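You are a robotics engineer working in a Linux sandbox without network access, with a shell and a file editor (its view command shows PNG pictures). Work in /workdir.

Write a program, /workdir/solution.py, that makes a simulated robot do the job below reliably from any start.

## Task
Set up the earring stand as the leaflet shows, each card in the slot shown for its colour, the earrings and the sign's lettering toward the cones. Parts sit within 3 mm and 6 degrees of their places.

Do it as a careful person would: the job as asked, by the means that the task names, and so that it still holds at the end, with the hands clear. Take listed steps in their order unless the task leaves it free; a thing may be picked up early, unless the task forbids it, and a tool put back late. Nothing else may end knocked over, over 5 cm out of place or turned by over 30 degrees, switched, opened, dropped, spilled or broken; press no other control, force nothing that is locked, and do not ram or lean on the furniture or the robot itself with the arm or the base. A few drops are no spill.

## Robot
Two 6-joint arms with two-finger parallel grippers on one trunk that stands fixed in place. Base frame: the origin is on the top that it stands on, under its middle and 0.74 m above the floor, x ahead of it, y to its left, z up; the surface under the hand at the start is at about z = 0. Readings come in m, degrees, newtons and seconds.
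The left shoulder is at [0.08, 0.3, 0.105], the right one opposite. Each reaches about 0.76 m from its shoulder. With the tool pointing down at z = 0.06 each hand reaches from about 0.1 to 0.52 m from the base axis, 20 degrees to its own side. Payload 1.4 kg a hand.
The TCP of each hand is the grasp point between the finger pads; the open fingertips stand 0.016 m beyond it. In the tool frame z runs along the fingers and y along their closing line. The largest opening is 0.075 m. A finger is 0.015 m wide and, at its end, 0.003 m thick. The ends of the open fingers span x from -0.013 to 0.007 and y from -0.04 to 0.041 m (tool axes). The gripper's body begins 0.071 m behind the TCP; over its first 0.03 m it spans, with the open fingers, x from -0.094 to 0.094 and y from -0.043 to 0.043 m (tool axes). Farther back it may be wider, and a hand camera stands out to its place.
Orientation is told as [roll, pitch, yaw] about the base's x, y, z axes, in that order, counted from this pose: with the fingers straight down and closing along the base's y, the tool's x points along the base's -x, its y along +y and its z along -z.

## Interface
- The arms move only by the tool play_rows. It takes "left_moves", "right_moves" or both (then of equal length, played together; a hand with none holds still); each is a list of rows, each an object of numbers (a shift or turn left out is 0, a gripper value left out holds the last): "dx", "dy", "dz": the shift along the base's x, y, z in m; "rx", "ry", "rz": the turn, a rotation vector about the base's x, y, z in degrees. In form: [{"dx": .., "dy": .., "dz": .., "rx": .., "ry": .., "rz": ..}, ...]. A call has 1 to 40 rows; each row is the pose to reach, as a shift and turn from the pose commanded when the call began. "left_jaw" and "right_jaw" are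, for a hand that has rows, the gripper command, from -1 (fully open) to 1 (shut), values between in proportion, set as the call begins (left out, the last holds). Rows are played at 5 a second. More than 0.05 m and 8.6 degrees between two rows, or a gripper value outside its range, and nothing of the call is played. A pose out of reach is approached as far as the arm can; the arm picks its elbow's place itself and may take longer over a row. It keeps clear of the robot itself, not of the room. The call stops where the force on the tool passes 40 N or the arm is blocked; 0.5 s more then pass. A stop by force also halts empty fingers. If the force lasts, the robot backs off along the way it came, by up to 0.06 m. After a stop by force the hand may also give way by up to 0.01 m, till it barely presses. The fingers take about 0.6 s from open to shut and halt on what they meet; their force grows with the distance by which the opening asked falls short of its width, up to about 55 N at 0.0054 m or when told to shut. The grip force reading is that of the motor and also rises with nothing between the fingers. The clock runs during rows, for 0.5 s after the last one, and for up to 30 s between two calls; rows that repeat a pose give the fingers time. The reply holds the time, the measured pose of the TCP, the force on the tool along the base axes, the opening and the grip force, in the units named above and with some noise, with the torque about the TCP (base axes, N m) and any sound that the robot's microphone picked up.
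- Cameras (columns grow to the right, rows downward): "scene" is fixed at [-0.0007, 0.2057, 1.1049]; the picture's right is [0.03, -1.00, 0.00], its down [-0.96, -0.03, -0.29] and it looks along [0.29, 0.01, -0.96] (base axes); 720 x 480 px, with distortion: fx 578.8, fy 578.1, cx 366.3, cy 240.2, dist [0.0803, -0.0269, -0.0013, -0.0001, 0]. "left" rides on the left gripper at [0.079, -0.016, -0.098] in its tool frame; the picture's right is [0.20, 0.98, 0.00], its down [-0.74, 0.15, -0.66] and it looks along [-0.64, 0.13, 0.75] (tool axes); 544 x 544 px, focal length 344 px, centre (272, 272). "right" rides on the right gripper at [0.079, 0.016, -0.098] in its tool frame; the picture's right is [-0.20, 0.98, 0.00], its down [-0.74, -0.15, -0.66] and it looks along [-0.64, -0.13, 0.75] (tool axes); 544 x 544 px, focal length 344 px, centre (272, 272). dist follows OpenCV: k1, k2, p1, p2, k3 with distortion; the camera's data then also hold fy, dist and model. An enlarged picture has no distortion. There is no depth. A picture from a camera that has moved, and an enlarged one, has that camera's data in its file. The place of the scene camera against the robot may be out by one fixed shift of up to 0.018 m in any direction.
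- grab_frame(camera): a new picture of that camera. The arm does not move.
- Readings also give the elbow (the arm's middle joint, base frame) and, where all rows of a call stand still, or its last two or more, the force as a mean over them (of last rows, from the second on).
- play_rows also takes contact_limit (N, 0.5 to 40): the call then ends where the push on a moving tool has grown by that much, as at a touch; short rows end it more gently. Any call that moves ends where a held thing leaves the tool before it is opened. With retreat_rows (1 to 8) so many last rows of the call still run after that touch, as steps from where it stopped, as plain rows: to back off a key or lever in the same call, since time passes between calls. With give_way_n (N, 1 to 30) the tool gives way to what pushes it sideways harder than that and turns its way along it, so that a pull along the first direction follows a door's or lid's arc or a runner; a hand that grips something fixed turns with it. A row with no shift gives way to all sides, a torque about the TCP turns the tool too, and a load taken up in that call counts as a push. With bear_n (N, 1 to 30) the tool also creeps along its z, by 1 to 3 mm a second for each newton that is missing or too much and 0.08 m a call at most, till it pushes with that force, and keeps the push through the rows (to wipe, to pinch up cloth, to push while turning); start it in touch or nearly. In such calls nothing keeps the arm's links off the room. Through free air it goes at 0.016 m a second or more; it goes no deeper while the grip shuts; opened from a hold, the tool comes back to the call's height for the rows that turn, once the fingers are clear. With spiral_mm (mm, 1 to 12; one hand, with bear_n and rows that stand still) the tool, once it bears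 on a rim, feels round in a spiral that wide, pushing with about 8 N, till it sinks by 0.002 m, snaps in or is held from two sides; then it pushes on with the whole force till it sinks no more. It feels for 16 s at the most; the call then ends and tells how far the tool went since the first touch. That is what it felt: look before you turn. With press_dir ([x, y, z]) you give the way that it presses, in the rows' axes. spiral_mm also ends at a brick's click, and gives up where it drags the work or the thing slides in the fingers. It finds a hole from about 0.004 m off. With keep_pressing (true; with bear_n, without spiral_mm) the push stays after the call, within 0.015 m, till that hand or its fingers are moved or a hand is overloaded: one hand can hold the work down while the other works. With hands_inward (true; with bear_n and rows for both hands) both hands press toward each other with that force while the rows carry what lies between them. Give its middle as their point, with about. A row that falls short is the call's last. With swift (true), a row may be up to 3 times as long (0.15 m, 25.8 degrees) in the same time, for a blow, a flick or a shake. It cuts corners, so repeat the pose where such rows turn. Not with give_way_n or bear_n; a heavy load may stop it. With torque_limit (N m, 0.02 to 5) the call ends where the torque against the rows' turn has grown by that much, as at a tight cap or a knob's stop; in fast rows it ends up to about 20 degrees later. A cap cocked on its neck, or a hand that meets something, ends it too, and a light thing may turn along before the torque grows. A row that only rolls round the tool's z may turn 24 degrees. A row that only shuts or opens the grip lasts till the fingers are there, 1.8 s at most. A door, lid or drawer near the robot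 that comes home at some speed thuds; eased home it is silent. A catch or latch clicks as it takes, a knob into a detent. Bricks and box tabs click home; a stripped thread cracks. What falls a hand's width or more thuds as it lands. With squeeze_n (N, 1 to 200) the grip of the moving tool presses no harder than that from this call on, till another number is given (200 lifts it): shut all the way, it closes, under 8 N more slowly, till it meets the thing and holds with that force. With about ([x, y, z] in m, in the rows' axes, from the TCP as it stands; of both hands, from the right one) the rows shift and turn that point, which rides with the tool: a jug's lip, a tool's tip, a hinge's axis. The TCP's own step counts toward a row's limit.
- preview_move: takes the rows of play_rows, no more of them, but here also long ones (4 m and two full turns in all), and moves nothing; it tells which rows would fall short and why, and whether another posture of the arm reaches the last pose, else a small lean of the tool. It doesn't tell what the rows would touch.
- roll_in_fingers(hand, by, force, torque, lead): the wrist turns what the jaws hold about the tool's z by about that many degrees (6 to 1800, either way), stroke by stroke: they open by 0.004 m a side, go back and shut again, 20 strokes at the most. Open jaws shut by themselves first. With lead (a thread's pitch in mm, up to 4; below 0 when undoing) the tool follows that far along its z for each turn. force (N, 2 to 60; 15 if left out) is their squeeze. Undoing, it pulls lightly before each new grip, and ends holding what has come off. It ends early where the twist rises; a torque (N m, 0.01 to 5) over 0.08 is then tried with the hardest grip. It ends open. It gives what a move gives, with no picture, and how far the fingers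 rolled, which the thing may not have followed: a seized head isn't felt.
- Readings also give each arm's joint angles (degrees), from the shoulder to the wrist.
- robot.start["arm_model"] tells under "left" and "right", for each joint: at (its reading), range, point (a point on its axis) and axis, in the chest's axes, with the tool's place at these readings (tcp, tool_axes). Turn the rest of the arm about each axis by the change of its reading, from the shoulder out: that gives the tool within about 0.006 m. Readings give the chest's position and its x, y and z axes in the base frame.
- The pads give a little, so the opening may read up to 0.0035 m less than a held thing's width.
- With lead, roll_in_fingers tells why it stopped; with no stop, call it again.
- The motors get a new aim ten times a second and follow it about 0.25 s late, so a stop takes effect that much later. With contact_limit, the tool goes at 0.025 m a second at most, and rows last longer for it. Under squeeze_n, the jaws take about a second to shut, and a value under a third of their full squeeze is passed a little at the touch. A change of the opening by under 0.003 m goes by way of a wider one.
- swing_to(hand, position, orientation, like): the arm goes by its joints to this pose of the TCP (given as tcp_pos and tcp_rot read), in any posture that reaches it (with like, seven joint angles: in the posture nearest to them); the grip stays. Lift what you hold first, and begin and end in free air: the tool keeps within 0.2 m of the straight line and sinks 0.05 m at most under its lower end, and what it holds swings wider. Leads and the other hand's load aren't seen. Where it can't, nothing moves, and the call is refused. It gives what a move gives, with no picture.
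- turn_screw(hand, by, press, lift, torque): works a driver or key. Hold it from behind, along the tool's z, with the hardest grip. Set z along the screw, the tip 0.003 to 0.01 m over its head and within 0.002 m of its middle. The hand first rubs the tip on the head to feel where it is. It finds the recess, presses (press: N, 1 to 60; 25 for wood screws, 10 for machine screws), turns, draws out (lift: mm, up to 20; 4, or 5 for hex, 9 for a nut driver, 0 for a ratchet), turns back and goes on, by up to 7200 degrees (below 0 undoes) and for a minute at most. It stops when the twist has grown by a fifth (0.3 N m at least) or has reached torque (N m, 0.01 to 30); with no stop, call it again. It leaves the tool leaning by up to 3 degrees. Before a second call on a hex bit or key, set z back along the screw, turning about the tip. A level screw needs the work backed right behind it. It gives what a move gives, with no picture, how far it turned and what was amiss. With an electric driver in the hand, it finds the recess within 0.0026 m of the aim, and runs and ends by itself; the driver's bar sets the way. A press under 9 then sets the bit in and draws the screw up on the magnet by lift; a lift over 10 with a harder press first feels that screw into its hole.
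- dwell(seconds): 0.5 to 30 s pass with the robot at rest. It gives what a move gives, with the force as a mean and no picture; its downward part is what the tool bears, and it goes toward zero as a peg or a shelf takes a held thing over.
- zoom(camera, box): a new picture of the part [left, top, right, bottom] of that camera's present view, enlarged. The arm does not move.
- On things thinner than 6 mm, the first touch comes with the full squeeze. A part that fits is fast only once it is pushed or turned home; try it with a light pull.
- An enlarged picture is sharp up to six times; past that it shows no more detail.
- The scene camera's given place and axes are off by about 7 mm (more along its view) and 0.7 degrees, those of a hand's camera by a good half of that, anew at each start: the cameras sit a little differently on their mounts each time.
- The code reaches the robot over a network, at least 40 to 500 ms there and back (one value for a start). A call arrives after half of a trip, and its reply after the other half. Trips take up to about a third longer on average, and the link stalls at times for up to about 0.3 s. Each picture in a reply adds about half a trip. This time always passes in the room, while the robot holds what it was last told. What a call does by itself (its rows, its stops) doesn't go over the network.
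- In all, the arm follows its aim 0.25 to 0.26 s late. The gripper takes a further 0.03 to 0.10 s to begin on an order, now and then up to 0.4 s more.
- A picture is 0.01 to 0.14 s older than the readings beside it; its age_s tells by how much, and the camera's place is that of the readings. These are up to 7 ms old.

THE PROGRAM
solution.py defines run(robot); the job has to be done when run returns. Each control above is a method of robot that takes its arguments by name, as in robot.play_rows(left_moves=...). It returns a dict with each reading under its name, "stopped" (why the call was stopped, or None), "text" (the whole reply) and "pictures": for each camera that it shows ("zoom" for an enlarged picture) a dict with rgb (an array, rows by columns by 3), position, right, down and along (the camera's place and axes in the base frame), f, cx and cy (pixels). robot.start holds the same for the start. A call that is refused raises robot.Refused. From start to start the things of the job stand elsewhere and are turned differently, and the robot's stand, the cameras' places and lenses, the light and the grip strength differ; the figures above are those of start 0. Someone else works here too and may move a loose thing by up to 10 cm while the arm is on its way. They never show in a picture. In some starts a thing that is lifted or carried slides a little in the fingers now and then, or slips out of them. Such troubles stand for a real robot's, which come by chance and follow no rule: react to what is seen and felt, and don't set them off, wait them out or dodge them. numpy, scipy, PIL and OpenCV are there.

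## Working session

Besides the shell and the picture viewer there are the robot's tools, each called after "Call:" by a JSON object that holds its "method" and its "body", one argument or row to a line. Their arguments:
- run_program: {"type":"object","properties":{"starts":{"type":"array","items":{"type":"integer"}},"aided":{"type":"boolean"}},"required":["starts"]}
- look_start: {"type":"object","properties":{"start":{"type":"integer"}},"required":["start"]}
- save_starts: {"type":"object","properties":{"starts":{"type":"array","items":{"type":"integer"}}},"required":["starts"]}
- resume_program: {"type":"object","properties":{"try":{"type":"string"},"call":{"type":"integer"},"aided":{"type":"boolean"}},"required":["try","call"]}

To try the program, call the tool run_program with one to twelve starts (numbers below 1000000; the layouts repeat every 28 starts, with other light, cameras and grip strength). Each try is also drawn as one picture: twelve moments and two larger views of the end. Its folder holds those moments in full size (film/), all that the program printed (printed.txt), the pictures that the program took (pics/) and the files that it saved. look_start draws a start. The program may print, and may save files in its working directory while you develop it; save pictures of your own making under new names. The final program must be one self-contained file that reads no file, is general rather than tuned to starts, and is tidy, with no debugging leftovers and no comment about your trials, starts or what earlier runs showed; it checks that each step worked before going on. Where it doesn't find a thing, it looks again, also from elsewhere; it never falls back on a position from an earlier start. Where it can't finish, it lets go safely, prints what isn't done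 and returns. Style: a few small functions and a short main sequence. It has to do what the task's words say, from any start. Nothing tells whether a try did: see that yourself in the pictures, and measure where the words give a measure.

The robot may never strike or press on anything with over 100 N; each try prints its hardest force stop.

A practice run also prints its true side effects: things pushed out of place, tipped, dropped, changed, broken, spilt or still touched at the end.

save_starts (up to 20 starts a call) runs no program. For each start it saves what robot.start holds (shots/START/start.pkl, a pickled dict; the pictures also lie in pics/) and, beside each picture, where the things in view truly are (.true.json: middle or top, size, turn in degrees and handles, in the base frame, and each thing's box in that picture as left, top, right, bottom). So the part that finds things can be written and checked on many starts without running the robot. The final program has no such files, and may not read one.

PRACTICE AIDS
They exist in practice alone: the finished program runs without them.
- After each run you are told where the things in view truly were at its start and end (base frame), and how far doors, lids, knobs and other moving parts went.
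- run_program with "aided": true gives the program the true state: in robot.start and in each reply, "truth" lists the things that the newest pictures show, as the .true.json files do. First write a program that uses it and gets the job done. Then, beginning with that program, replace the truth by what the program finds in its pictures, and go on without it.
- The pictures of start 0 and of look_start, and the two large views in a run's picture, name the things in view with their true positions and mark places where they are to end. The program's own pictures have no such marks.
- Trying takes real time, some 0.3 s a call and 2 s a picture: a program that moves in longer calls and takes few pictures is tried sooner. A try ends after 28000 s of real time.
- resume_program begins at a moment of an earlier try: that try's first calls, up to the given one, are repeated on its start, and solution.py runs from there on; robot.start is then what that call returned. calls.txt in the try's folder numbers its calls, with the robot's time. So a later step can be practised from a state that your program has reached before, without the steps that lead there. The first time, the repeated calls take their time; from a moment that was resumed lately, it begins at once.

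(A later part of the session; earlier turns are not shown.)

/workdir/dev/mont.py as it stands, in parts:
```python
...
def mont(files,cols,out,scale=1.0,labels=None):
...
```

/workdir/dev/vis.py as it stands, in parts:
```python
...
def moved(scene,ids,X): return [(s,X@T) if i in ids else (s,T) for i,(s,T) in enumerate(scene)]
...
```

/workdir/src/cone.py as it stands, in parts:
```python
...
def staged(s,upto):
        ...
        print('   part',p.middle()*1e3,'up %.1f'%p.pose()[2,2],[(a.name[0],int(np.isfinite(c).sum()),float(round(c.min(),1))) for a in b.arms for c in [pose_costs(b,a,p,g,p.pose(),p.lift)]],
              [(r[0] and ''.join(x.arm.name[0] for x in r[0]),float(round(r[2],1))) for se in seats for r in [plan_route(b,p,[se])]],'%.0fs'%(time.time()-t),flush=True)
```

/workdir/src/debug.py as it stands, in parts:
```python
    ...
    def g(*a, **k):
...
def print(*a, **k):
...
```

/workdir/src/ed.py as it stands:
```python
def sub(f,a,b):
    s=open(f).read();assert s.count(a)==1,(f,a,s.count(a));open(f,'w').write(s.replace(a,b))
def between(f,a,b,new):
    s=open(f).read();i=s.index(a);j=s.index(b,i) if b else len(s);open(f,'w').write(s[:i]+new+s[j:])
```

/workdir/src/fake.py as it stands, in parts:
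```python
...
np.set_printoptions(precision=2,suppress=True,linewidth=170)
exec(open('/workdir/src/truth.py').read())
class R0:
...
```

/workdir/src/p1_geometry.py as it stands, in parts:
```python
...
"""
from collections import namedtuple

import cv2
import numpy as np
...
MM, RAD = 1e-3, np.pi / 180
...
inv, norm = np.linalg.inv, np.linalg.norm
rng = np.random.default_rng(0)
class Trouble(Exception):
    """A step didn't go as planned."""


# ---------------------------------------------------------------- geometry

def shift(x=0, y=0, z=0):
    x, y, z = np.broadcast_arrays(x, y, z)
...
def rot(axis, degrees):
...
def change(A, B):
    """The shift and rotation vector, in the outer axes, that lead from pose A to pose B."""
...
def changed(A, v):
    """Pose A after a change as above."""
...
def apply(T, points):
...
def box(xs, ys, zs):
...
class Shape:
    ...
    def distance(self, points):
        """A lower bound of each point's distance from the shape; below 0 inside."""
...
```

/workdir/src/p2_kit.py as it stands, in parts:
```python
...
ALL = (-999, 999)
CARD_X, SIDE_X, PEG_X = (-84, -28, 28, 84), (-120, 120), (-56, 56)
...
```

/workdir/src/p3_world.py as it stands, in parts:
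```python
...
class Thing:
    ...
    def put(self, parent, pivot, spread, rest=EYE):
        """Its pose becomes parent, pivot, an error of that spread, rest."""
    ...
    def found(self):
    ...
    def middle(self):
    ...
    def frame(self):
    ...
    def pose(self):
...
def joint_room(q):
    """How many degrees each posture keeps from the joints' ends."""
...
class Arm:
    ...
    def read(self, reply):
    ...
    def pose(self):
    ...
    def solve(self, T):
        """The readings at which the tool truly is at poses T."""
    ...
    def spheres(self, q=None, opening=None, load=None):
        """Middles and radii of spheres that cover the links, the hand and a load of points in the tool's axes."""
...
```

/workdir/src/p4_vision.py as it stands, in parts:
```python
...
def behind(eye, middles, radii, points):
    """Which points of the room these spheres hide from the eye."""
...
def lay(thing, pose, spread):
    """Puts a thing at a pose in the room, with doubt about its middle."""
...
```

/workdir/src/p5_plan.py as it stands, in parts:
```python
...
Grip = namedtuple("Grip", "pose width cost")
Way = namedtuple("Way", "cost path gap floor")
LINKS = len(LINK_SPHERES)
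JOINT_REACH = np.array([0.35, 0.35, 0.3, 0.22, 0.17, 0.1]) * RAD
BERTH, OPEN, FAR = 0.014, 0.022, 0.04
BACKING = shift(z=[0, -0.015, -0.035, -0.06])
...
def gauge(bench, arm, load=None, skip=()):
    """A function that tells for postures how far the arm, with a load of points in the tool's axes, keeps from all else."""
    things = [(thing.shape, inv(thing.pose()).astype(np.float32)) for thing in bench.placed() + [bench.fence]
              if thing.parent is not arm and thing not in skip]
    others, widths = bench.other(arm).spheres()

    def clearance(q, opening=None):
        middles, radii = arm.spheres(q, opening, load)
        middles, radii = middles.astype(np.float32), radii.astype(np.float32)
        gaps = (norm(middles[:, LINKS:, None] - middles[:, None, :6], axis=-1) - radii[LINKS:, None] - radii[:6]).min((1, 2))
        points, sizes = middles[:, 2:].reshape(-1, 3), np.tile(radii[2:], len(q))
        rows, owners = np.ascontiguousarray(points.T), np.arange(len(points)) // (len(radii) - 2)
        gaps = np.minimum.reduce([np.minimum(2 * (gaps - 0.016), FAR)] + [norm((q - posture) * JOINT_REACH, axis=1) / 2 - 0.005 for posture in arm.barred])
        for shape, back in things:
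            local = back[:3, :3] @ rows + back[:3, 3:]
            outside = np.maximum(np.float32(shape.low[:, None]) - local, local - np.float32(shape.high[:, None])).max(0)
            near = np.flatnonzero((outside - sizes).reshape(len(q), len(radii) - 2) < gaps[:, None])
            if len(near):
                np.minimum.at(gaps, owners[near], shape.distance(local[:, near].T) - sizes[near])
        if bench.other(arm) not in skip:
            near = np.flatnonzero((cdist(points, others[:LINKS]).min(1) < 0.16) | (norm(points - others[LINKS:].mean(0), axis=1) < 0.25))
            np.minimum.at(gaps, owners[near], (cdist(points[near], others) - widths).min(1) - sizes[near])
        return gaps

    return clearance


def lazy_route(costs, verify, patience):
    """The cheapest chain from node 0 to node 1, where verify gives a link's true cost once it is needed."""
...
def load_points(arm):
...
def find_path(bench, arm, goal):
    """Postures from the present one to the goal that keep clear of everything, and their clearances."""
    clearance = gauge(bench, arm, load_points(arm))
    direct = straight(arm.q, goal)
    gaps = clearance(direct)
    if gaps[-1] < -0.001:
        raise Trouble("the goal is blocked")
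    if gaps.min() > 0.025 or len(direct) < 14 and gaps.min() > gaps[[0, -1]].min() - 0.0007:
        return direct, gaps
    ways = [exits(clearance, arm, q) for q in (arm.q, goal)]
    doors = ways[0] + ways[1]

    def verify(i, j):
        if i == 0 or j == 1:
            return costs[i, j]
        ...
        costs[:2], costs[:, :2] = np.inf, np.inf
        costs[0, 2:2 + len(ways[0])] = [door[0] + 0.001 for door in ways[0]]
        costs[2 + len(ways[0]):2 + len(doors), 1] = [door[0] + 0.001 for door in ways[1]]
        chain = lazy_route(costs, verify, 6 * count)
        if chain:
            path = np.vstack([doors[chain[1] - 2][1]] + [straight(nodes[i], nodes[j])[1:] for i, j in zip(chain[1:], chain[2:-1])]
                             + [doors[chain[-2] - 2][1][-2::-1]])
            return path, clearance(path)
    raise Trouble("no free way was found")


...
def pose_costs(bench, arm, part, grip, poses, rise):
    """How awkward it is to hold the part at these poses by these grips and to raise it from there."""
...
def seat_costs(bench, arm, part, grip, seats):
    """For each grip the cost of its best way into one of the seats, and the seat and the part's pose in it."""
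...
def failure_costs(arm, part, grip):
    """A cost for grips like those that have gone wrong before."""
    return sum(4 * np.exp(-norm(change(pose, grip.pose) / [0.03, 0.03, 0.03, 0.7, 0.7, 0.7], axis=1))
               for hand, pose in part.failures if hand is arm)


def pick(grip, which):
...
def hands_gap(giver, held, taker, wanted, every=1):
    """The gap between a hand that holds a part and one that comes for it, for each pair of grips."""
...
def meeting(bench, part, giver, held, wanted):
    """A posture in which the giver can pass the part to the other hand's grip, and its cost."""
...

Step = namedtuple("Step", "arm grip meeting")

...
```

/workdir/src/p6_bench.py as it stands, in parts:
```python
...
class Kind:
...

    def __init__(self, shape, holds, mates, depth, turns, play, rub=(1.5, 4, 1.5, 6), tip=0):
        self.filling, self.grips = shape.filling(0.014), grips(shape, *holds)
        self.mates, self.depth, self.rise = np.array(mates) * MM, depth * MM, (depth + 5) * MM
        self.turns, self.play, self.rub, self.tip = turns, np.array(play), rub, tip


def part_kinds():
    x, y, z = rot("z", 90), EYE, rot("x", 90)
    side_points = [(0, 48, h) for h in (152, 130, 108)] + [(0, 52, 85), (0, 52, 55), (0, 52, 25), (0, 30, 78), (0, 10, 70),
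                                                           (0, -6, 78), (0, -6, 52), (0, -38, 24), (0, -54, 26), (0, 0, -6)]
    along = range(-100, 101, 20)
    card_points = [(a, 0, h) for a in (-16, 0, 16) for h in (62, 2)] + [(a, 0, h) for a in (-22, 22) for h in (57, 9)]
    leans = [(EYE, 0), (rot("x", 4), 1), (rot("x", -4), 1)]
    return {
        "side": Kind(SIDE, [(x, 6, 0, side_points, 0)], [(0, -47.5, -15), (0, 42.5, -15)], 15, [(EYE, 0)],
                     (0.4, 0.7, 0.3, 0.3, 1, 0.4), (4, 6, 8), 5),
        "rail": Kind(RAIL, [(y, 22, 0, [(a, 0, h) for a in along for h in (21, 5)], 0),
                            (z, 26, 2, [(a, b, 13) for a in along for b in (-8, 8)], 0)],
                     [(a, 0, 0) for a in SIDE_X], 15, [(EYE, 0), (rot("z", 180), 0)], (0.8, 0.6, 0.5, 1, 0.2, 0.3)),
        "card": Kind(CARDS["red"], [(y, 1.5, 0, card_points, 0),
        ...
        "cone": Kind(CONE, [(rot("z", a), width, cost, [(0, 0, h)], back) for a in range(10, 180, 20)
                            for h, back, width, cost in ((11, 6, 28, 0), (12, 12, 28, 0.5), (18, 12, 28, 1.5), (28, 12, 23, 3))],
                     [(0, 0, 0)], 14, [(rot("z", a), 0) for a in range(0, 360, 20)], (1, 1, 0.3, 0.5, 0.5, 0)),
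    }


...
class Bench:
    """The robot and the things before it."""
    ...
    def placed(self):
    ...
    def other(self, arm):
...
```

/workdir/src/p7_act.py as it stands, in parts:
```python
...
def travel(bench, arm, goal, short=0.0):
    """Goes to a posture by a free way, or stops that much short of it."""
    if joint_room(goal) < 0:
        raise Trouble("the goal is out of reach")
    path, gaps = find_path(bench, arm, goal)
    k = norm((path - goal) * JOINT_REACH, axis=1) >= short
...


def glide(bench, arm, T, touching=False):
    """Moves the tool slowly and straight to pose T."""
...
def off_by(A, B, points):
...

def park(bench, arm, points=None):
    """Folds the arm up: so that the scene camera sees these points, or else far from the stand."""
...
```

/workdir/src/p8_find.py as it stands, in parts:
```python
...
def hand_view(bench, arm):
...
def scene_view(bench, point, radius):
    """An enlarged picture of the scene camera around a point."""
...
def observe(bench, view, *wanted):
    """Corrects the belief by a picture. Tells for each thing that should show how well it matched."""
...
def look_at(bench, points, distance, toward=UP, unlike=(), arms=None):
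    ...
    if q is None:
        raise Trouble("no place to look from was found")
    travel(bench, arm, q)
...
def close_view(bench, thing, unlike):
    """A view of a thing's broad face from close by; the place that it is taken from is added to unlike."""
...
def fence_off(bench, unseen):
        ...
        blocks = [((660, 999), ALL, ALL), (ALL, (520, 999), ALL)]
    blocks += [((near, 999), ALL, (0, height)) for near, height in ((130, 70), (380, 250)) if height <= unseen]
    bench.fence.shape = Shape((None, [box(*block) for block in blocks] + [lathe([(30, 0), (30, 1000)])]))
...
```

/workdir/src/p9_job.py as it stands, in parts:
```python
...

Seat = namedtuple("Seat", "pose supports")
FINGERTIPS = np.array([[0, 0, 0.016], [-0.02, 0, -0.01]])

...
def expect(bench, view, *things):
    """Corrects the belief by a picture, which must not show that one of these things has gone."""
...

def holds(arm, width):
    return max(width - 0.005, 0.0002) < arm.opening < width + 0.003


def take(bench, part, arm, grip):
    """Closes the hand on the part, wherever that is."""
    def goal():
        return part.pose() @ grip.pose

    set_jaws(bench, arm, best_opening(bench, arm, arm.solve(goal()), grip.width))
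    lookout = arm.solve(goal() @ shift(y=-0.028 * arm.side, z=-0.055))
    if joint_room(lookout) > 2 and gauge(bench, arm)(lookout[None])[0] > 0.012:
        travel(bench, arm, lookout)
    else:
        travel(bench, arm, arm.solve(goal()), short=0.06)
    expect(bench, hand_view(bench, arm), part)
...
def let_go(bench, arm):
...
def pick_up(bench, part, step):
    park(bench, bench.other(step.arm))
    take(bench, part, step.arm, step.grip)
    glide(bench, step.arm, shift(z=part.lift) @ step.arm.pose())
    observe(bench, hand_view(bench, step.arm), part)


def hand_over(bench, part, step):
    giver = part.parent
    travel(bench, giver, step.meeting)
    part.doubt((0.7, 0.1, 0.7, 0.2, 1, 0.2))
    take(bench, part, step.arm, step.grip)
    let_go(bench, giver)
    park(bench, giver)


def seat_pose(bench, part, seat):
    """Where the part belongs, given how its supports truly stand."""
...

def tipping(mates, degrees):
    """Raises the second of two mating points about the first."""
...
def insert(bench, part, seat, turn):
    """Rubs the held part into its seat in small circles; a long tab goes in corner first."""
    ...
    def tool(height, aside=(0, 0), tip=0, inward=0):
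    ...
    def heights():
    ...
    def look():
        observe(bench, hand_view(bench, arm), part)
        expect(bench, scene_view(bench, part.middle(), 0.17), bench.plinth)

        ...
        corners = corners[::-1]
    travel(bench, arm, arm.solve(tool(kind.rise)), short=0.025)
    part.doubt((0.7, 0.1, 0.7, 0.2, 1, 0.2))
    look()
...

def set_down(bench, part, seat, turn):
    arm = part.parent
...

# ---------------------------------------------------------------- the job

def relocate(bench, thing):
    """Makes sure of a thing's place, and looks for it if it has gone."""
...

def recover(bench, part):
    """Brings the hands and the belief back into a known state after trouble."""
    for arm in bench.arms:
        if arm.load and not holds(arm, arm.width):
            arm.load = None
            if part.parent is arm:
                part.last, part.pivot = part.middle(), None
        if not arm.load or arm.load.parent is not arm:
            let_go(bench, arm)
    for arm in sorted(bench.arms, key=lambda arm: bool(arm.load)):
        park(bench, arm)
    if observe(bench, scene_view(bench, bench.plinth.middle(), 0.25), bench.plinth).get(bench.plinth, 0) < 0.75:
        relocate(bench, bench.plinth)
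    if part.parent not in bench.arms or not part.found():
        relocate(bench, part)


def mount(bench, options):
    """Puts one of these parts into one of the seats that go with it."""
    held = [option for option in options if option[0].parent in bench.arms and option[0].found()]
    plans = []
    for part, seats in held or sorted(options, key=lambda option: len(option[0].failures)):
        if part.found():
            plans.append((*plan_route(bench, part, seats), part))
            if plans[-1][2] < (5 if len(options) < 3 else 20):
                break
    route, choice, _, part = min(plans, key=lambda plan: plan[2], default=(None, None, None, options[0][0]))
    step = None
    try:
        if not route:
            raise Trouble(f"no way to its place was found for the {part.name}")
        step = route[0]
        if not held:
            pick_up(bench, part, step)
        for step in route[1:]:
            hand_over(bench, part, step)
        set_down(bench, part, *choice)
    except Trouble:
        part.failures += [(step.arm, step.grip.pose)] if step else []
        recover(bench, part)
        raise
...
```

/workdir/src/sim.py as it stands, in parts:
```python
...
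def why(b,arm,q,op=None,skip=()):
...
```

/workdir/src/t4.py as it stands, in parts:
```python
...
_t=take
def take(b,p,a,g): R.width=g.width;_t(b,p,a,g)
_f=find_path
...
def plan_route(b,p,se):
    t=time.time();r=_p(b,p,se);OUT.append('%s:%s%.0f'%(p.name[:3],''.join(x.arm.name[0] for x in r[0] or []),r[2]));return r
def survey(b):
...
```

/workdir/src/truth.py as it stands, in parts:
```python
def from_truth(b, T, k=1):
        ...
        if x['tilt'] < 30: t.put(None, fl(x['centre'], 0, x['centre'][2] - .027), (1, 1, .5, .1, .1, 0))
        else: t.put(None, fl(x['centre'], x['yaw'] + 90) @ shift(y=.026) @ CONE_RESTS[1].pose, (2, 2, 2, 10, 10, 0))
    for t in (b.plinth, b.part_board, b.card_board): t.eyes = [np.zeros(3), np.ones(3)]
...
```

```bash
cd /workdir/src; export OMP_NUM_THREADS=1; python - <<'E'
import sys,cv2,json
sys.path.insert(0,'/workdir/dev');from mont import mont
ims=[]
for s in (15,14,6,12):
    T=json.load(open(f'/workdir/shots/{s}/pics/000_scene.true.json'))['things']
    c=max([t for t in T if t['name']=='ring cone'],key=lambda t:t['centre'][0]);print(s,c)
    im=cv2.imread(f'/workdir/shots/{s}/pics/000_scene.png');l,t,r,b=[int(v) for v in c['box']];x,y=(l+r)//2,(t+b)//2
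    im=cv2.copyMakeBorder(im,60,60,60,60,0);ims.append(cv2.resize(im[y:y+120,x:x+120],None,fx=3.5,fy=3.5,interpolation=cv2.INTER_CUBIC))
print([t for t in json.load(open(f'/workdir/shots/13/pics/000_scene.true.json'))['things'] if 'rail' in t['name']])
print(set(t['name'] for t in T))
mont(ims,4,'/workdir/v/a.png',1,['15','14','6','12'])
E
cat > why2.py <<'E'
exec(open('/workdir/src/cone.py').read().split("if __name__")[0])
s=int(sys.argv[2]);b,step=staged(s,int(sys.argv[1]));p=max([x for x,_ in step],key=lambda t:t.middle()[0]);g=p.kind.grips
print(b.leaflet.pose()[:2,3],b.card_board.pose()[:2,3],p.pose())
for a in b.arms:
    q=a.solve(p.pose()@g.pose);k=np.flatnonzero(joint_room(q)>0);print(a.name,len(k),'of',len(q))
    if len(k):
        gp=gauge(b,a,skip=(p,b.other(a)))(q[k],g.width[k]+.008)
        for i in k[np.argsort(-gp)[:10]]: print('  ',g.pose[i,:3,3]*1e3,(p.pose()@g.pose[i])[:3,2],q[i].round(),why(b,a,q[i],g.width[i]+.008,(p,)))
E
python why2.py 6 15; python why2.py 6 14;python why2.py 1 13
```

```text
15 {'name': 'ring cone', 'centre': [0.547, -0.156, 0.011], 'size': [0.028, 0.027, 0.054], 'yaw': 110.0, 'tilt': 104, 'foot_top_z': [-0.015, 0.036], 'box': [394, 120, 410, 133]}
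14 {'name': 'ring cone', 'centre': [0.516, -0.186, 0.01], 'size': [0.028, 0.027, 0.054], 'yaw': -111.0, 'tilt': 104, 'foot_top_z': [-0.015, 0.036], 'box': [516, 156, 537, 181]}
6 {'name': 'ring cone', 'centre': [0.577, -0.22, 0.027], 'size': [0.028, 0.027, 0.054], 'yaw': -103.0, 'tilt': 0, 'foot_top_z': [0.0, 0.054], 'box': [456, 100, 471, 122]}
12 {'name': 'ring cone', 'centre': [0.484, -0.063, 0.027], 'size': [0.028, 0.027, 0.054], 'yaw': 59.0, 'tilt': 0, 'foot_top_z': [0.0, 0.054], 'box': [483, 159, 496, 174]}
[{'name': 'slotted rail', 'centre': [0.607, 0.607, 0.013], 'size': [0.27, 0.022, 0.026], 'yaw': 82.0, 'tilt': 0, 'foot_top_z': [0.0, 0.026], 'box': [143, 180, 253, 218]}, {'name': 'slotted rail', 'centre': [0.154, 0.462, 0.019], 'size': [0.27, 0.022, 0.026], 'yaw': -160.0, 'tilt': 3, 'foot_top_z': [0.0, 0.038], 'box': [279, 293, 365, 384]}]
{'slotted rail', 'slate plinth', 'pink display card', 'green display card', 'yellow display card', 'black display card', 'stepped side', 'blue display card', 'earring sign', 'white display card', 'ring cone', 'red display card', 'orange display card'}
[0.51 0.08] [ 0.34 -0.21] [[-0.94 -0.08 -0.33  0.56]
 [-0.34  0.23  0.91 -0.18]
 [ 0.    0.97 -0.24  0.02]
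 [ 0.    0.    0.    1.  ]]
left 216 of 1432
   [ 2.05  5.64 38.39] [ 0.49 -0.84 -0.25] [-39.  52.  86. -36. -20. -25.] table -20 card board 0 leaflet -15 side 3 rail 11 sign -24 blue card -7 orange card -7 black card 10 white card 9 green card -7 pink card -7
   [ 6.68  7.96 18.  ] [ 0.74 -0.42 -0.52] [-50.  60.  55.   6.  18. -36.] table -10 card board 3 leaflet -2 sign -28 yellow card -3 blue card -3 orange card 15
   [ 7.35  4.24 26.49] [ 0.84 -0.52 -0.17] [-51.  59.  81. -43.  20. -55.] table -25 plinth 8 card board -15 leaflet -4 sign -28 yellow card -6 blue card -6 orange card 9 red card 13 white card 13 green card 13
   [ 7.35  4.24 20.49] [ 0.84 -0.52 -0.17] [-52.  60.  79. -41.  20. -55.] table -27 plinth 10 card board -16 leaflet 1 sign -26 yellow card -5 blue card -5 orange card 9 red card 12 white card 12 green card 12
   [ 2.05  5.64 28.39] [ 0.49 -0.84 -0.25] [-40.  54.  83. -34. -19. -25.] table -23 card board 3 leaflet -18 side 5 rail 11 sign -28 yellow card 20 blue card -8 orange card -8 black card 9 white card 9 green card 1 pink card 1
   [ 3.86  4.6  38.39] [ 0.62 -0.77 -0.16] [-44.  54.  91. -48.  -7. -40.] table -25 plinth -0 card board -16 leaflet -8 rail 13 sign -29 yellow card 9 blue card -3 orange card -3 white card -12 green card -12 pink card 2
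   [ 3.34  3.98 14.  ] [ 0.74 -0.42 -0.52] [-50.  62.  51.   7.  18. -36.] table -13 card board -0 leaflet 1 sign -24 yellow card -11 blue card -11 orange card 8
   [ 3.67  2.12 15.24] [ 0.84 -0.52 -0.17] [-51.  61.  76. -40.  20. -55.] table -26 plinth 9 card board -15 leaflet -2 sign -24 yellow card -6 blue card -6 orange card 7 red card 9 white card 9 green card 9
   [ 2.6  1.5 16.2] [ 0.71 -0.7  -0.03] [-48.  62.  84. -57.   3. -57.] table -26 plinth -25 card board -18 leaflet -8 rail 15 sign -30 yellow card -13 blue card -13 orange card -11 red card 0 white card -10 green card -10
   [ 6.68  7.96 24.  ] [ 0.74 -0.42 -0.52] [-50.  59.  58.   4.  18. -36.] table -12 card board 7 leaflet -2 sign -31 yellow card 4 blue card 4 orange card 19
right 215 of 1432
   [ 3.96 10.89  8.89] [ 0.3   0.14 -0.94] [  8.  40.  75.  45.   6. -74.] table 0
   [ 4.1  11.28 12.  ] [ 0.4  -0.1  -0.91] [ 14.  35.  81.  40. -11. -79.] table -1 leaflet 9
   [3.55 9.77 6.  ] [ 0.18  0.37 -0.91] [ 13.  37.  78.  48.  19. 102.] table -1 leaflet 1
   [3.55 9.77 6.  ] [ 0.18  0.37 -0.91] [  3.  47.  65.  54.  21. -68.] table -1
   [ 3.96 10.89 14.89] [ 0.3   0.14 -0.94] [  9.  39.  76.  44.   5. -75.] table -1 leaflet 19
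   [2.9  7.97 3.51] [ 0.05  0.58 -0.82] [  7.  43.  68.  58.  35. 110.] table -2 leaflet 8
   [2.9  7.97 3.51] [ 0.05  0.58 -0.82] [ -0.  60.  47.  68.  35. -60.] table -2
   [ 4.1  11.28 18.  ] [ 0.4  -0.1  -0.91] [ 15.  35.  82.  40. -11. -80.] table -2 leaflet 4
   [ 3.55  9.77 12.  ] [ 0.18  0.37 -0.91] [  4.  47.  66.  53.  21. -69.] table -2
   [ 3.96 10.89 15.11] [ 0.47 -0.33 -0.82] [ 20.  35.  84.  38. -28. -85.] table -2 leaflet -3
[0.51 0.03] [ 0.34 -0.26] [[ 0.93 -0.09 -0.35  0.53]
 [-0.36 -0.23 -0.91 -0.16]
 [ 0.    0.97 -0.24  0.02]
 [ 0.    0.    0.    1.  ]]
left 178 of 1432
   [-4.5  2.6 14. ] [ 0.91  0.28 -0.3 ] [-58.  71.  41.  27.  68. 111.] table -12 plinth 12 card board -14 leaflet -2 side 1 rail -10 sign 13 black card 13 green card 15 pink card 2
   [-9.   5.2 18. ] [ 0.91  0.28 -0.3 ] [-59.  71.  40.  29.  68. 112.] table -11 plinth 12 card board -17 leaflet -2 side 4 rail -7 sign 16 black card 16 green card 16 pink card 3
   [-9.   5.2 24. ] [ 0.91  0.28 -0.3 ] [-59.  73.  35.  32.  68. 113.] table -12 plinth 15 card board -19 leaflet -1 side 7 rail -5 green card 10 pink card -1
   [-10.39   6.    28.  ] [ 0.85 -0.2  -0.49] [-60.  69.  48.  10.  40. -79.] table -17 card board -19 leaflet 2 side -1 rail 1 black card 14 green card 16 pink card -2
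   [-5.2  3.  11. ] [ 0.85 -0.2  -0.49] [-58.  66.  53.   7.  38. -80.] table -18 card board -19 leaflet -1 side -4 rail -7 sign 11 black card 3 green card 18 pink card 1
   [-10.39   6.    18.  ] [ 0.85 -0.2  -0.49] [-59.  66.  52.   8.  39. -80.] table -17 card board -21 leaflet -2 side -3 rail -1 sign 18 black card 9 pink card 3
   [-10.39   6.    12.  ] [ 0.85 -0.2  -0.49] [-58.  65.  54.   6.  39. -80.] table -16 card board -22 leaflet -2 side -1 rail -3 sign 16 black card 8 green card 17 pink card 0
   [-10.04   5.8   15.11] [ 0.91  0.04 -0.41] [-55.  57.  67.   4.  51. 100.] table -10 plinth 11 card board -13 leaflet -2 side -11 rail -22 sign 8 black card -9 pink card -9
   [-10.04   5.8   21.11] [ 0.91  0.04 -0.41] [-56.  58.  66.   5.  51. 101.] table -12 plinth 14 card board -15 leaflet -1 side -12 rail -23 sign 10 black card -4 pink card -4
   [-6.68  7.96 12.  ] [ 0.4  -0.5  -0.76] [-41.  59.  51.  28.  -7.  96.] table -7 card board 12 leaflet -21 side -10 sign -24 yellow card 18 blue card 5 orange card 5 black card 5
right 161 of 1432
   [ 0.   11.59 15.11] [ 0.17  0.45 -0.87] [   1.   34.   92.   40.   27. -115.] table 4 card board 7 leaflet 3
   [ 0.   11.59 21.11] [ 0.17  0.45 -0.87] [   1.   34.   93.   40.   27. -115.] table 3 card board 6 leaflet 5
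   [ 0. 12. 18.] [ 0.09  0.23 -0.97] [   6.   36.   82.   54.   13. -117.] table 4 card board 17 leaflet 2
   [ 0. 12. 28.] [ 0.09  0.23 -0.97] [   4.   35.   84.   53.   13. -116.] table 2 card board 16 leaflet 7
   [ 0.    5.8  12.55] [ 0.17  0.45 -0.87] [   2.   34.   92.   39.   27. -116.] table -1 card board 2 leaflet 4
   [ 0. 12. 12.] [ 0.09  0.23 -0.97] [   6.   37.   81.   55.   12. -118.] table 5 card board 19 leaflet -1
   [-3.96 10.89 15.11] [ 0.48  0.32 -0.82] [ 16.  24. 103.  18.  10.  50.] table -2 card board 15 leaflet -2
   [ 3.55  9.77 18.  ] [-0.03  0.74 -0.67] [ 3. 53. 54. 71. 48. 63.] table -3 card board 8 leaflet -3
   [-4.1  11.28 18.  ] [ 0.4   0.09 -0.91] [20. 31. 90. 34. -3. 47.] table -2 card board 16 leaflet -3
   [-4.1  11.28 12.  ] [ 0.4   0.09 -0.91] [20. 31. 88. 35. -3. 47.] table -1 card board 17 leaflet -3
[0.51 0.23] [ 0.34 -0.06] [[ 0.14 -0.99  0.    0.61]
 [ 0.99  0.14  0.    0.61]
 [ 0.    0.    1.    0.  ]
 [ 0.    0.    0.    1.  ]]
left 258 of 1124
   [-40.   0.  21.] [ 0.12  0.86 -0.5 ] [16. 60. 48. 35. 53. 49.] table -26 leaflet -19
   [-60.   0.  21.] [ 0.12  0.86 -0.5 ] [14. 58. 52. 35. 54. 52.] table -26 leaflet -31
   [-60.   0.   5.] [ 0.1   0.7  -0.71] [17. 72. 20. 63. 40. 56.] table -13 leaflet -31
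   [-40.   0.  21.] [ 0.13  0.96 -0.26] [13. 56. 68.  0. 65. 34.] table -19 leaflet -34
   [-40.   0.   5.] [ 0.12  0.86 -0.5 ] [16. 61. 50. 32. 53. 49.] table -34 leaflet -27
   [-60.   0.   5.] [ 0.12  0.86 -0.5 ] [14. 59. 54. 32. 54. 52.] table -34 leaflet -26
   [-80.   0.  21.] [ 0.07  0.5  -0.87] [  12.   66.   34.   67.   28. -112.] table 2 leaflet -35
   [-80.   0.   5.] [ 0.07  0.5  -0.87] [  12.   66.   37.   63.   28. -112.] table -14 leaflet -37
   [-80.   0.   5.] [ 0.12  0.86 -0.5 ] [12. 57. 56. 34. 55. 54.] table -34 leaflet -37
   [-80.   0.  21.] [ 0.12  0.86 -0.5 ] [12. 57. 54. 37. 55. 54.] table -26 leaflet -37
right 0 of 1124
```

View /workdir/v/a.png

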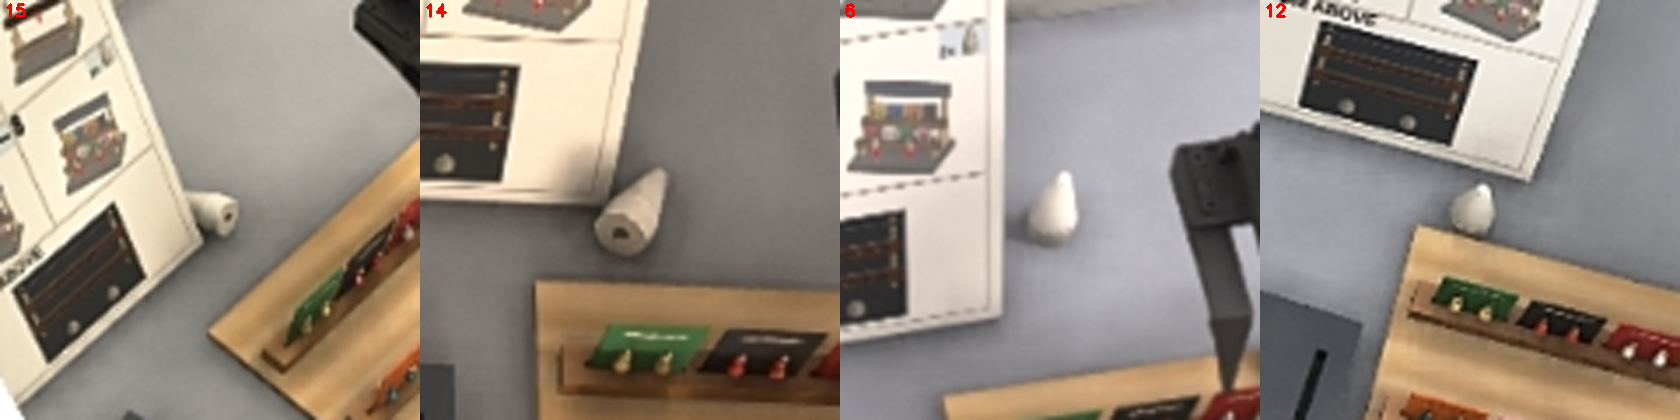

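```bash
cd /workdir/src; export OMP_NUM_THREADS=1; cp -r /workdir/src /workdir/src_c5; python - <<'E'
exec(open('ed.py').read())
sub('truth.py',"fl(x['centre'], x['yaw'] + 90) @ shift(y=.026)","fl(x['centre'], (x['yaw'] % 180)) @ shift(y=.026)")
# gauge: physical table through the fence, shoulder of the other arm always counts
sub('p5_plan.py',"""              if thing.parent is not arm and thing not in skip]
    others, widths = bench.other(arm).spheres()
""","""              if thing.parent is not arm and thing not in (bench.table, *skip)]
    others, widths = [each[:3 if bench.other(arm) in skip else None] for each in bench.other(arm).spheres()]
""")
sub('p5_plan.py',"""        if bench.other(arm) not in skip:
            near = np.flatnonzero((cdist(points, others[:LINKS]).min(1) < 0.16) | (norm(points - others[LINKS:].mean(0), axis=1) < 0.25))
            np.minimum.at(gaps, owners[near], (cdist(points[near], others) - widths).min(1) - sizes[near])
""","""        near = np.flatnonzero(cdist(points, others[widths > 0.02]).min(1) < 0.18)
        np.minimum.at(gaps, owners[near], (cdist(points[near], others) - widths).min(1) - sizes[near])
""")
sub('p8_find.py',"    blocks += [((near, 999), ALL, (0, height)) for near, height in ((130, 70), (380, 250)) if height <= unseen]",
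"    blocks += [((near, 999), ALL, (-99, height)) for near, height in ((-999, 0), (130, 70), (380, 250)) if height <= unseen]")
between('p5_plan.py','Step = namedtuple',None,'''def spare_seats(bench, part, count=8):
    """Free, level places on the table or a board where the part could stand for a while."""
    def distances(points):
        return np.min([thing.shape.distance(apply(inv(thing.pose()), points.reshape(-1, 3)))
                       for thing in bench.placed() if thing is not part], axis=0).reshape(len(points), -1)

    low, high = part.shape.low, part.shape.high
    poses = shift(*rng.uniform((0.12, -0.4), (0.45, 0.55), (600, 2)).T, rng.choice([0, 0.009], 600)) @ rot("z", rng.uniform(0, 360, 600))
    poses = poses[distances(apply(poses, box(*np.c_[low, high][:2], [-0.002]))).max(1) < 0]
    around = box(*[np.arange(a - 0.02, b + 0.025, 0.008) for a, b in zip(low[:2], high)], [0.004])
    return [Seat(inv(bench.plinth.pose()) @ pose) for pose in poses[distances(apply(poses, around)).min(1) > 0][:count]]


def promising_grips(bench, arm, part, seats):
    """A choice of grips for one hand, the costs to begin and to end with each, and how it ends."""
    grip = part.kind.grips
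    if part.parent is arm:
        grip = Grip(*map(np.concatenate, zip(grip, pick(Grip(inv(part.pose()) @ arm.pose(), np.array(arm.width), np.array(0)), None))))
    start, bad = np.full(len(grip.pose), np.inf), failure_costs(arm, part, grip)
    if part.parent is arm:
        start[-1] = 0
    elif part.parent not in bench.arms:
        start = pose_costs(bench, arm, part, grip, part.pose(), part.lift) + grip.cost + bad
    end, choices = seat_costs(bench, arm, part, grip, seats)
    grip, end, luck = grip._replace(cost=grip.cost + bad), end + bad, 3 * rng.random(len(start))
    keep = np.unique([np.argmin(start + end), *[i for cost in (start, end + grip.cost, grip.cost) for i in np.argsort(cost + luck)[:50]]])
    return pick(grip, keep), start[keep], end[keep], [choices[i] for i in keep]


def plan_route(bench, part, seats):
    """The grips by which the part gets into a seat, or first to a spare one; that seat with the part's turn; the cost."""
    def verify(i, j):
        if min(i, j) < 2 or max(i, j) >= len(steps):
            return costs[i, j]
        meetings[i, j], extra = meeting(bench, part, steps[i][0], steps[i][1], steps[j][1])
        return costs[i, j] + extra - 1

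    nodes, starts, ends, choices = zip(*[promising_grips(bench, arm, part, seats) for arm in bench.arms])
    steps = [None, None] + [(arm, pick(grip, i)) for arm, grip in zip(bench.arms, nodes) for i in range(len(grip.pose))]
    costs, hands = np.full((len(steps) + 8,) * 2, np.inf), np.split(np.arange(2, len(steps)), [len(starts[0])])
    costs[0, np.concatenate(hands)], costs[np.concatenate(hands), 1] = np.concatenate(starts) + 0.01, np.concatenate(ends) + 0.01
    endings, meetings = {(i, 1): choice for i, choice in enumerate(sum(choices, []), 2)}, {}
    if (costs[0] + costs[:, 1]).min() > 8:
        passing = np.where(hands_gap(bench.arms[0], nodes[0], bench.arms[1], nodes[1], 4) > 0.008, 7.0, np.inf)
        costs[np.ix_(*hands)], costs[np.ix_(*hands[::-1])] = passing + nodes[1].cost, passing.T + nodes[0].cost
        for j, spare in enumerate(spare_seats(bench, part) if part.kind.stands else [], len(steps)):
            for arm, grip, k in zip(bench.arms, nodes, hands):
                costs[k, j], ways = seat_costs(bench, arm, part, grip, [spare])
                costs[j, k] = 7 + grip.cost + pose_costs(bench, arm, part, grip, bench.plinth.pose() @ spare.pose, part.lift)
                endings.update({(i, j): way for i, way in zip(k, ways)})
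    chain = lazy_route(costs, verify, 600)
    if not chain:
        return None, None, np.inf
    links = list(zip(chain, chain[1:]))
    last = [link in endings for link in links].index(True)
    return [Step(*steps[j], meetings.get((i, j))) for i, j in links[:last]], endings[links[last]], sum(costs[link] for link in links)
''')
sub('p5_plan.py','''Way = namedtuple("Way", "cost path gap floor")
''','''Way = namedtuple("Way", "cost path gap floor")
Step = namedtuple("Step", "arm grip meeting")
Seat = namedtuple("Seat", "pose supports", defaults=[()])
''')
sub('p5_plan.py','''    return sum(4 * np.exp(-norm(change(pose, grip.pose) / [0.03, 0.03, 0.03, 0.7, 0.7, 0.7], axis=1))''','''    return sum(8 * np.exp(-norm(change(pose, grip.pose) / [0.03, 0.03, 0.03, 0.7, 0.7, 0.7], axis=1))''')
sub('p6_bench.py',"rub=(1.5, 4, 1.5, 6), tip=0):","rub=(1.5, 4, 1.5, 6), tip=0, stands=False):")
sub('p6_bench.py',"self.turns, self.play, self.rub, self.tip = turns, np.array(play), rub, tip","self.turns, self.play, self.rub, self.tip, self.stands = turns, np.array(play), rub, tip, stands")
sub('p6_bench.py',"(0.8, 0.6, 0.5, 1, 0.2, 0.3)),","(0.8, 0.6, 0.5, 1, 0.2, 0.3), stands=True),")
sub('p6_bench.py',"(1, 1, 0.3, 0.5, 0.5, 0)),","(1, 1, 0.3, 0.5, 0.5, 0), stands=True),")
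sub('p6_bench.py',"((11, 6, 28, 0), (12, 12, 28, 0.5), (18, 12, 28, 1.5), (28, 12, 23, 3))","((11, 6, 28, 0), (11, 11, 28, 0.5), (18, 12, 28, 2), (28, 12, 23, 4))")
sub('p6_bench.py',"""                            (z, 26, 2, [(a, b, 13) for a in along for b in (-8, 8)], 0)],""",
"""                            (z, 26, 2, [(a, b, 13) for a in along for b in (-8, 8)], 0),
                            *[(rot("x", skew), 28, 15, [(a, 0, 17) for a in along], 4) for skew in (-22, 22)]],""")
between('p7_act.py','def park(',None,'''def park(bench, arm, points=None, goal=None):
    """Folds the arm up: so that the scene camera sees these points, or else far from the stand and the other arm's goal."""
    q = np.array([[arm.side * heading, *fold, 0, 0] for heading in range(-60, 91, 15)
                  for fold in ((-70, 150, 20), (-25, 85, 70), (0, 60, 70))], float)
    middles, radii = arm.spheres(q)
    costs = abs(q[:, 0]) / 2000 + (q[:, 1] + 70) / 450 - 0.15 * (norm(q - arm.q, axis=1) < 10)
    costs -= 20 * gauge(bench, arm, load_points(arm), bench.arms[:2 * (points is None)])(q)
    if points is None:
        other = bench.other(arm)
        others, widths = other.spheres(np.array([other.q, other.q if goal is None else goal]))
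        gaps = np.array([(cdist(each[2:], others.reshape(-1, 3)) - radii[2:, None] - np.tile(widths, 2)).min() for each in middles])
        costs += 50 * (0.06 - gaps).clip(0, None) + (q[:, 0] * arm.side < -30)
        costs -= norm(middles[:, LINKS, :2] - bench.plinth.pose()[:2, 3], axis=1).clip(0, 0.5)
    else:
        costs += [2 * behind(bench.camera.pose()[:3, 3], each, radii + 0.01, points).mean() for each in middles]
    for posture in q[np.argsort(costs)[:3]]:
        try:
            return travel(bench, arm, posture) if norm(posture - arm.q) > 10 else None
        except NoWay:
            continue
''')
sub('p1_geometry.py','''    """A step didn't go as planned."""
''','''    """A step didn't go as planned."""


class NoWay(Trouble):
    """A move can't be planned; nothing has moved."""
''')
sub('p5_plan.py','raise Trouble("the goal is blocked")','raise NoWay("the goal is blocked")')
sub('p5_plan.py','raise Trouble("no free way was found")','raise NoWay("no free way was found")')
sub('p7_act.py','''    if joint_room(goal) < 0:
        raise Trouble(''','''    if joint_room(goal) < 0:
        raise NoWay(''')
sub('p8_find.py','raise Trouble("no place to look from','raise NoWay("no place to look from')

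f='p9_job.py'
sub(f,'''Seat = namedtuple("Seat", "pose supports")
''','')
between(f,'def holds(','def take(','''def holds(arm, width):
    """Whether the opening fits a part of that width; a card is too thin for it to tell."""
    return 0.6 * width - 0.0015 < arm.opening < width + 0.003


def check_load(bench, arm):
    """Learns from a picture how the load lies in the fingers, and makes sure that it is still there."""
    part = arm.load
    match = holds(arm, arm.width) and observe(bench, hand_view(bench, arm), part).get(part, 1)
    if not holds(arm, arm.width) or match < 0.45 and arm.opening < 0.0005:
        arm.load, part.last, part.pivot, part.parent = None, part.middle(), None, None
        raise Trouble(f"the {part.name} isn't in the hand")


''')
sub(f,'''    park(bench, bench.other(step.arm))
    take(bench, part, step.arm, step.grip)
    glide(bench, step.arm, shift(z=part.lift) @ step.arm.pose())
    observe(bench, hand_view(bench, step.arm), part)
''','''    park(bench, bench.other(step.arm), goal=step.arm.solve(part.pose() @ step.grip.pose))
    take(bench, part, step.arm, step.grip)
    glide(bench, step.arm, shift(z=part.lift) @ step.arm.pose())
    check_load(bench, step.arm)
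''')
sub(f,'''    travel(bench, giver, step.meeting)
''','''    park(bench, step.arm, goal=step.meeting)
    travel(bench, giver, step.meeting)
''')
sub(f,'''    let_go(bench, giver)
    park(bench, giver)
''','''    let_go(bench, giver)
''')
between(f,'def seat_pose(','def tipping(','''def occupant(bench, seat):
    return next((part for part in bench.parts if part.seat is seat), None)


def seat_pose(bench, part, seat):
    """Where the part belongs, given how its supports truly stand."""
    pose, supports = bench.plinth.pose() @ seat.pose, [occupant(bench, support) for support in seat.supports]
    if not supports or None in supports:
        return pose
    mates = apply(pose, part.kind.mates)
    moves = np.array([apply(thing.pose() @ inv(thing.frame() @ thing.rest), mate[None])[0] - mate for thing, mate in zip(supports, mates)])
    across = mates[1] - mates[0]
    return changed(pose, np.r_[moves.mean(0), np.cross(across, moves[1] - moves[0]) / (across @ across)])


''')
sub(f,'''        observe(bench, hand_view(bench, arm), part)
        expect(bench, scene_view''','''        check_load(bench, arm)
        expect(bench, scene_view''')
sub(f,'''    travel(bench, arm, arm.solve(tool(kind.rise)), short=0.025)
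''','''    park(bench, bench.other(arm), goal=arm.solve(tool(kind.rise)))
    travel(bench, arm, arm.solve(tool(kind.rise)), short=0.025)
''')
sub(f,'''            observe(bench, hand_view(bench, arm), part)
            if heights()''','''            check_load(bench, arm)
            if heights()''')
between(f,'def set_down(','# ---------------------------------------------------------------- the job','''def confirm_seat(bench, part, view):
    """Makes sure that the part sits in its seat: by this view, or else by up to three views from close by."""
    unlike = []
    for count in range(4):
        match = observe(bench, close_view(bench, part, unlike) if count else view, part).get(part, 0)
        off = off_by(part.pose(), seat_pose(bench, part, part.seat), part.kind.mates)
        if match > 0.75 - 0.04 * count and norm(off, axis=1).max() < 0.003:
            return
        if count < 3:
            part.put(bench.plinth, part.seat.pose, part.kind.play)
    part.seat = None
    raise Trouble(f"the {part.name} doesn't sit in its place")


def set_down(bench, part, seat, turn):
    arm = part.parent
    insert(bench, part, seat, turn)
    part.put(bench.plinth, seat.pose, part.kind.play)
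    part.seat, part.lift = seat, part.kind.rise
    let_go(bench, arm)
    confirm_seat(bench, part, hand_view(bench, arm))


''')
between(f,'def recover(',None,'''def recover(bench, part):
    """Brings the hands and the belief back into a known state after trouble."""
    for arm in bench.arms:
        if arm.load and arm.load.parent is arm:
            with suppress(Trouble):
                check_load(bench, arm)
        if not arm.load or arm.load.parent is not arm:
            let_go(bench, arm)
    for arm in sorted(bench.arms, key=lambda arm: bool(arm.load)):
        park(bench, arm)
    if observe(bench, scene_view(bench, bench.plinth.middle(), 0.25), bench.plinth).get(bench.plinth, 0) < 0.75:
        relocate(bench, bench.plinth)
    if part.parent not in bench.arms:
        relocate(bench, part)


def choose(bench, options):
    """The part that is in a hand, or else one that is easy to mount, with its open seats and its route."""
    held = [option for option in options if option[0].parent in bench.arms]
    plans = []
    for part, seats in held or sorted(options, key=lambda option: len(option[0].failures)):
        plans.append((part, seats, *(plan_route(bench, part, seats) if part.found() else (None, None, np.inf))))
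        if plans[-1][-1] < (5 if len(options) < 3 else 25):
            break
    return min(plans, key=lambda plan: plan[-1])[:-1]


def mount(bench, part, seats, route, ending):
    """Takes the part along its route and into a seat, or to a spare place where it can be gripped better."""
    step = None
    try:
        if not route:
            raise Trouble(f"no way to its place was found for the {part.name}")
        step = route[0]
        if part.parent not in bench.arms:
            pick_up(bench, part, step)
        for step in route[1:]:
            hand_over(bench, part, step)
        set_down(bench, part, *ending)
    except Trouble:
        part.failures += [(step.arm, step.grip.pose)] if step else []
        recover(bench, part)
        raise
    if not any(part.seat is seat for seat in seats):
        lay(part, part.pose(), part.rests[0].spread).seat = None


def leaflet_steps(bench):
    """The steps that the leaflet shows, each as its parts with the seats that they may take."""
    sides = [Seat(shift(x * MM, 0.0225, 0.022)) for x in SIDE_X]
    pegs = [Seat(shift(x * MM, -0.066, 0.022)) for x in PEG_X]
    lower, upper = Seat(shift(0, -0.0155, 0.047), sides), Seat(shift(0, 0.0325, 0.097), sides)
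    rows = (upper, ("yellow", "blue", "orange", "black")), (lower, ("red", "white", "green", "pink"))
    return [[(side, sides) for side in bench.sides],
            *[[(rail, [seat]) for rail in bench.rails] for seat in (lower, upper)],
            *[[(bench.cards[colour], [Seat(rail.pose @ shift(x * MM, 0, 0.014), [rail, rail])]) for colour, x in zip(colours, CARD_X)]
              for rail, colours in rows],
            [(bench.sign, [Seat(shift(0, 0.0705, 0.1795), sides)])],
            [(cone, pegs) for cone in bench.cones]]


def open_options(bench, step):
    options = [(part, [seat for seat in seats if not occupant(bench, seat)]) for part, seats in step if not part.seat]
    return [option for option in options if option[1]]


def carry_out(bench, step):
    for _ in range(len(step) + 12):
        try:
            if open_options(bench, step):
                mount(bench, *choose(bench, open_options(bench, step)))
        except Trouble as trouble:
            print("Trying again:", trouble)
    if open_options(bench, step):
        raise Trouble("a step couldn't be finished")


def run(robot):
    bench = Bench(robot)
    try:
        survey(bench)
        for step in leaflet_steps(bench):
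            carry_out(bench, step)
        for arm in bench.arms:
            park(bench, arm)
    except Trouble as trouble:
        print("Giving up:", trouble)
    missing = [part.name for part in bench.parts if not part.seat]
    print("Not done: " + ", ".join(missing) if missing else "The stand is set up.")
''')
sub('p1_geometry.py','from collections import namedtuple\n','from collections import namedtuple\nfrom contextlib import suppress\n')
sub('t4.py',"''.join(x.arm.name[0] for x in r[0] or []),r[2]))","''.join(x.arm.name[0] for x in r[0] or [])+'@'*bool(r[1] and not any(r[1][0] is x for x in se)),r[2]))")
sub('cone.py',"''.join(x.arm.name[0] for x in r[0]),","''.join(x.arm.name[0] for x in r[0])+'@'*(r[1][0] is not se),")
E
(python cone.py 6 6 14 15 17 23 2>&1 | grep -v seat > /tmp/a.txt &  (python cone.py 1 13; timeout 400 python t4.py 11 25) 2>&1 | grep -v Trying > /tmp/b.txt; wait); cat /tmp/a.txt /tmp/b.txt
```

```text
6 plinth [239.  47.] yaw -175
   part [ 456. -339.   36.] up 1.0 [('l', 0, inf), ('r', 158, 0.0)] [('r', 4.7), ('r', 3.5)] 17s
   part [ 577. -220.   27.] up 1.0 [('l', 0, inf), ('r', 7, 1.1)] [('r', 5.3), ('r', 10.4)] 29s
14 plinth [319.  54.] yaw -90
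   part [ 160. -152.   27.] up 1.0 [('l', 100, 0.0), ('r', 166, 0.0)] [('l', 3.0), ('r', 2.9)] 20s
   part [ 516.18 -186.07    9.47] up -0.2 [('l', 0, inf), ('r', 0, inf)] [(None, inf), (None, inf)] 44s
15 plinth [306.  82.] yaw 10
   part [ 547.19 -155.93    9.47] up -0.2 [('l', 0, inf), ('r', 0, inf)] [(None, inf), (None, inf)] 41s
   part [ 114. -139.   27.] up 1.0 [('l', 91, 0.0), ('r', 138, 0.0)] [('l', 2.9), ('r', 3.2)] 18s
17 plinth [284. 203.] yaw 173
   part [ 598. -172.   27.] up 1.0 [('l', 0, inf), ('r', 41, 0.0)] [('r@', 13.3), ('r@', 17.2)] 34s
   part [144. -53.  27.] up 1.0 [('l', 115, 0.0), ('r', 152, 0.0)] [('l', 3.2), ('l', 3.2)] 15s
23 plinth [337. 138.] yaw 146
   part [ 460. -328.   27.] up 1.0 [('l', 0, inf), ('r', 159, 0.0)] [('r@', 12.7), ('r@', 12.4)] 38s
13 plinth [304. 240.] yaw -90
   seat [288.5 240.   47. ] [('l', 100, 0.8), ('r', 14, 0.4)]
   part [607.   607.    13.03] up 1.0 [('l', 0, inf), ('r', 0, inf)] [(None, inf)] 4s
   part [154.   462.    19.02] up 1.0 [('l', 62, 0.5), ('r', 0, inf)] [('l', 1.6)] 1s
The stand is set up.
11 128 2106 223 sid:inf sid:l0 sid:l3 rai:l2 rai:l5 yel:rl13 blu:r2 ora:rlr13 bla:r5 ora:lrl14 red:l5 whi:r5 gre:r5 pin:r2 gre:r6 sig:l4 con:r@13 con:l3 con:r@13 con:l3
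The stand is set up.
25 92 2028 216 sid:inf sid:l2 sid:l1 rai:l8 rai:l3 rai:l9 yel:r4 blu:r5 ora:r3 bla:r12 red:rl12 whi:rlr16 gre:r5 pin:r2 gre:r6 sig:l2 con:l6 con:l3 con:l6
```

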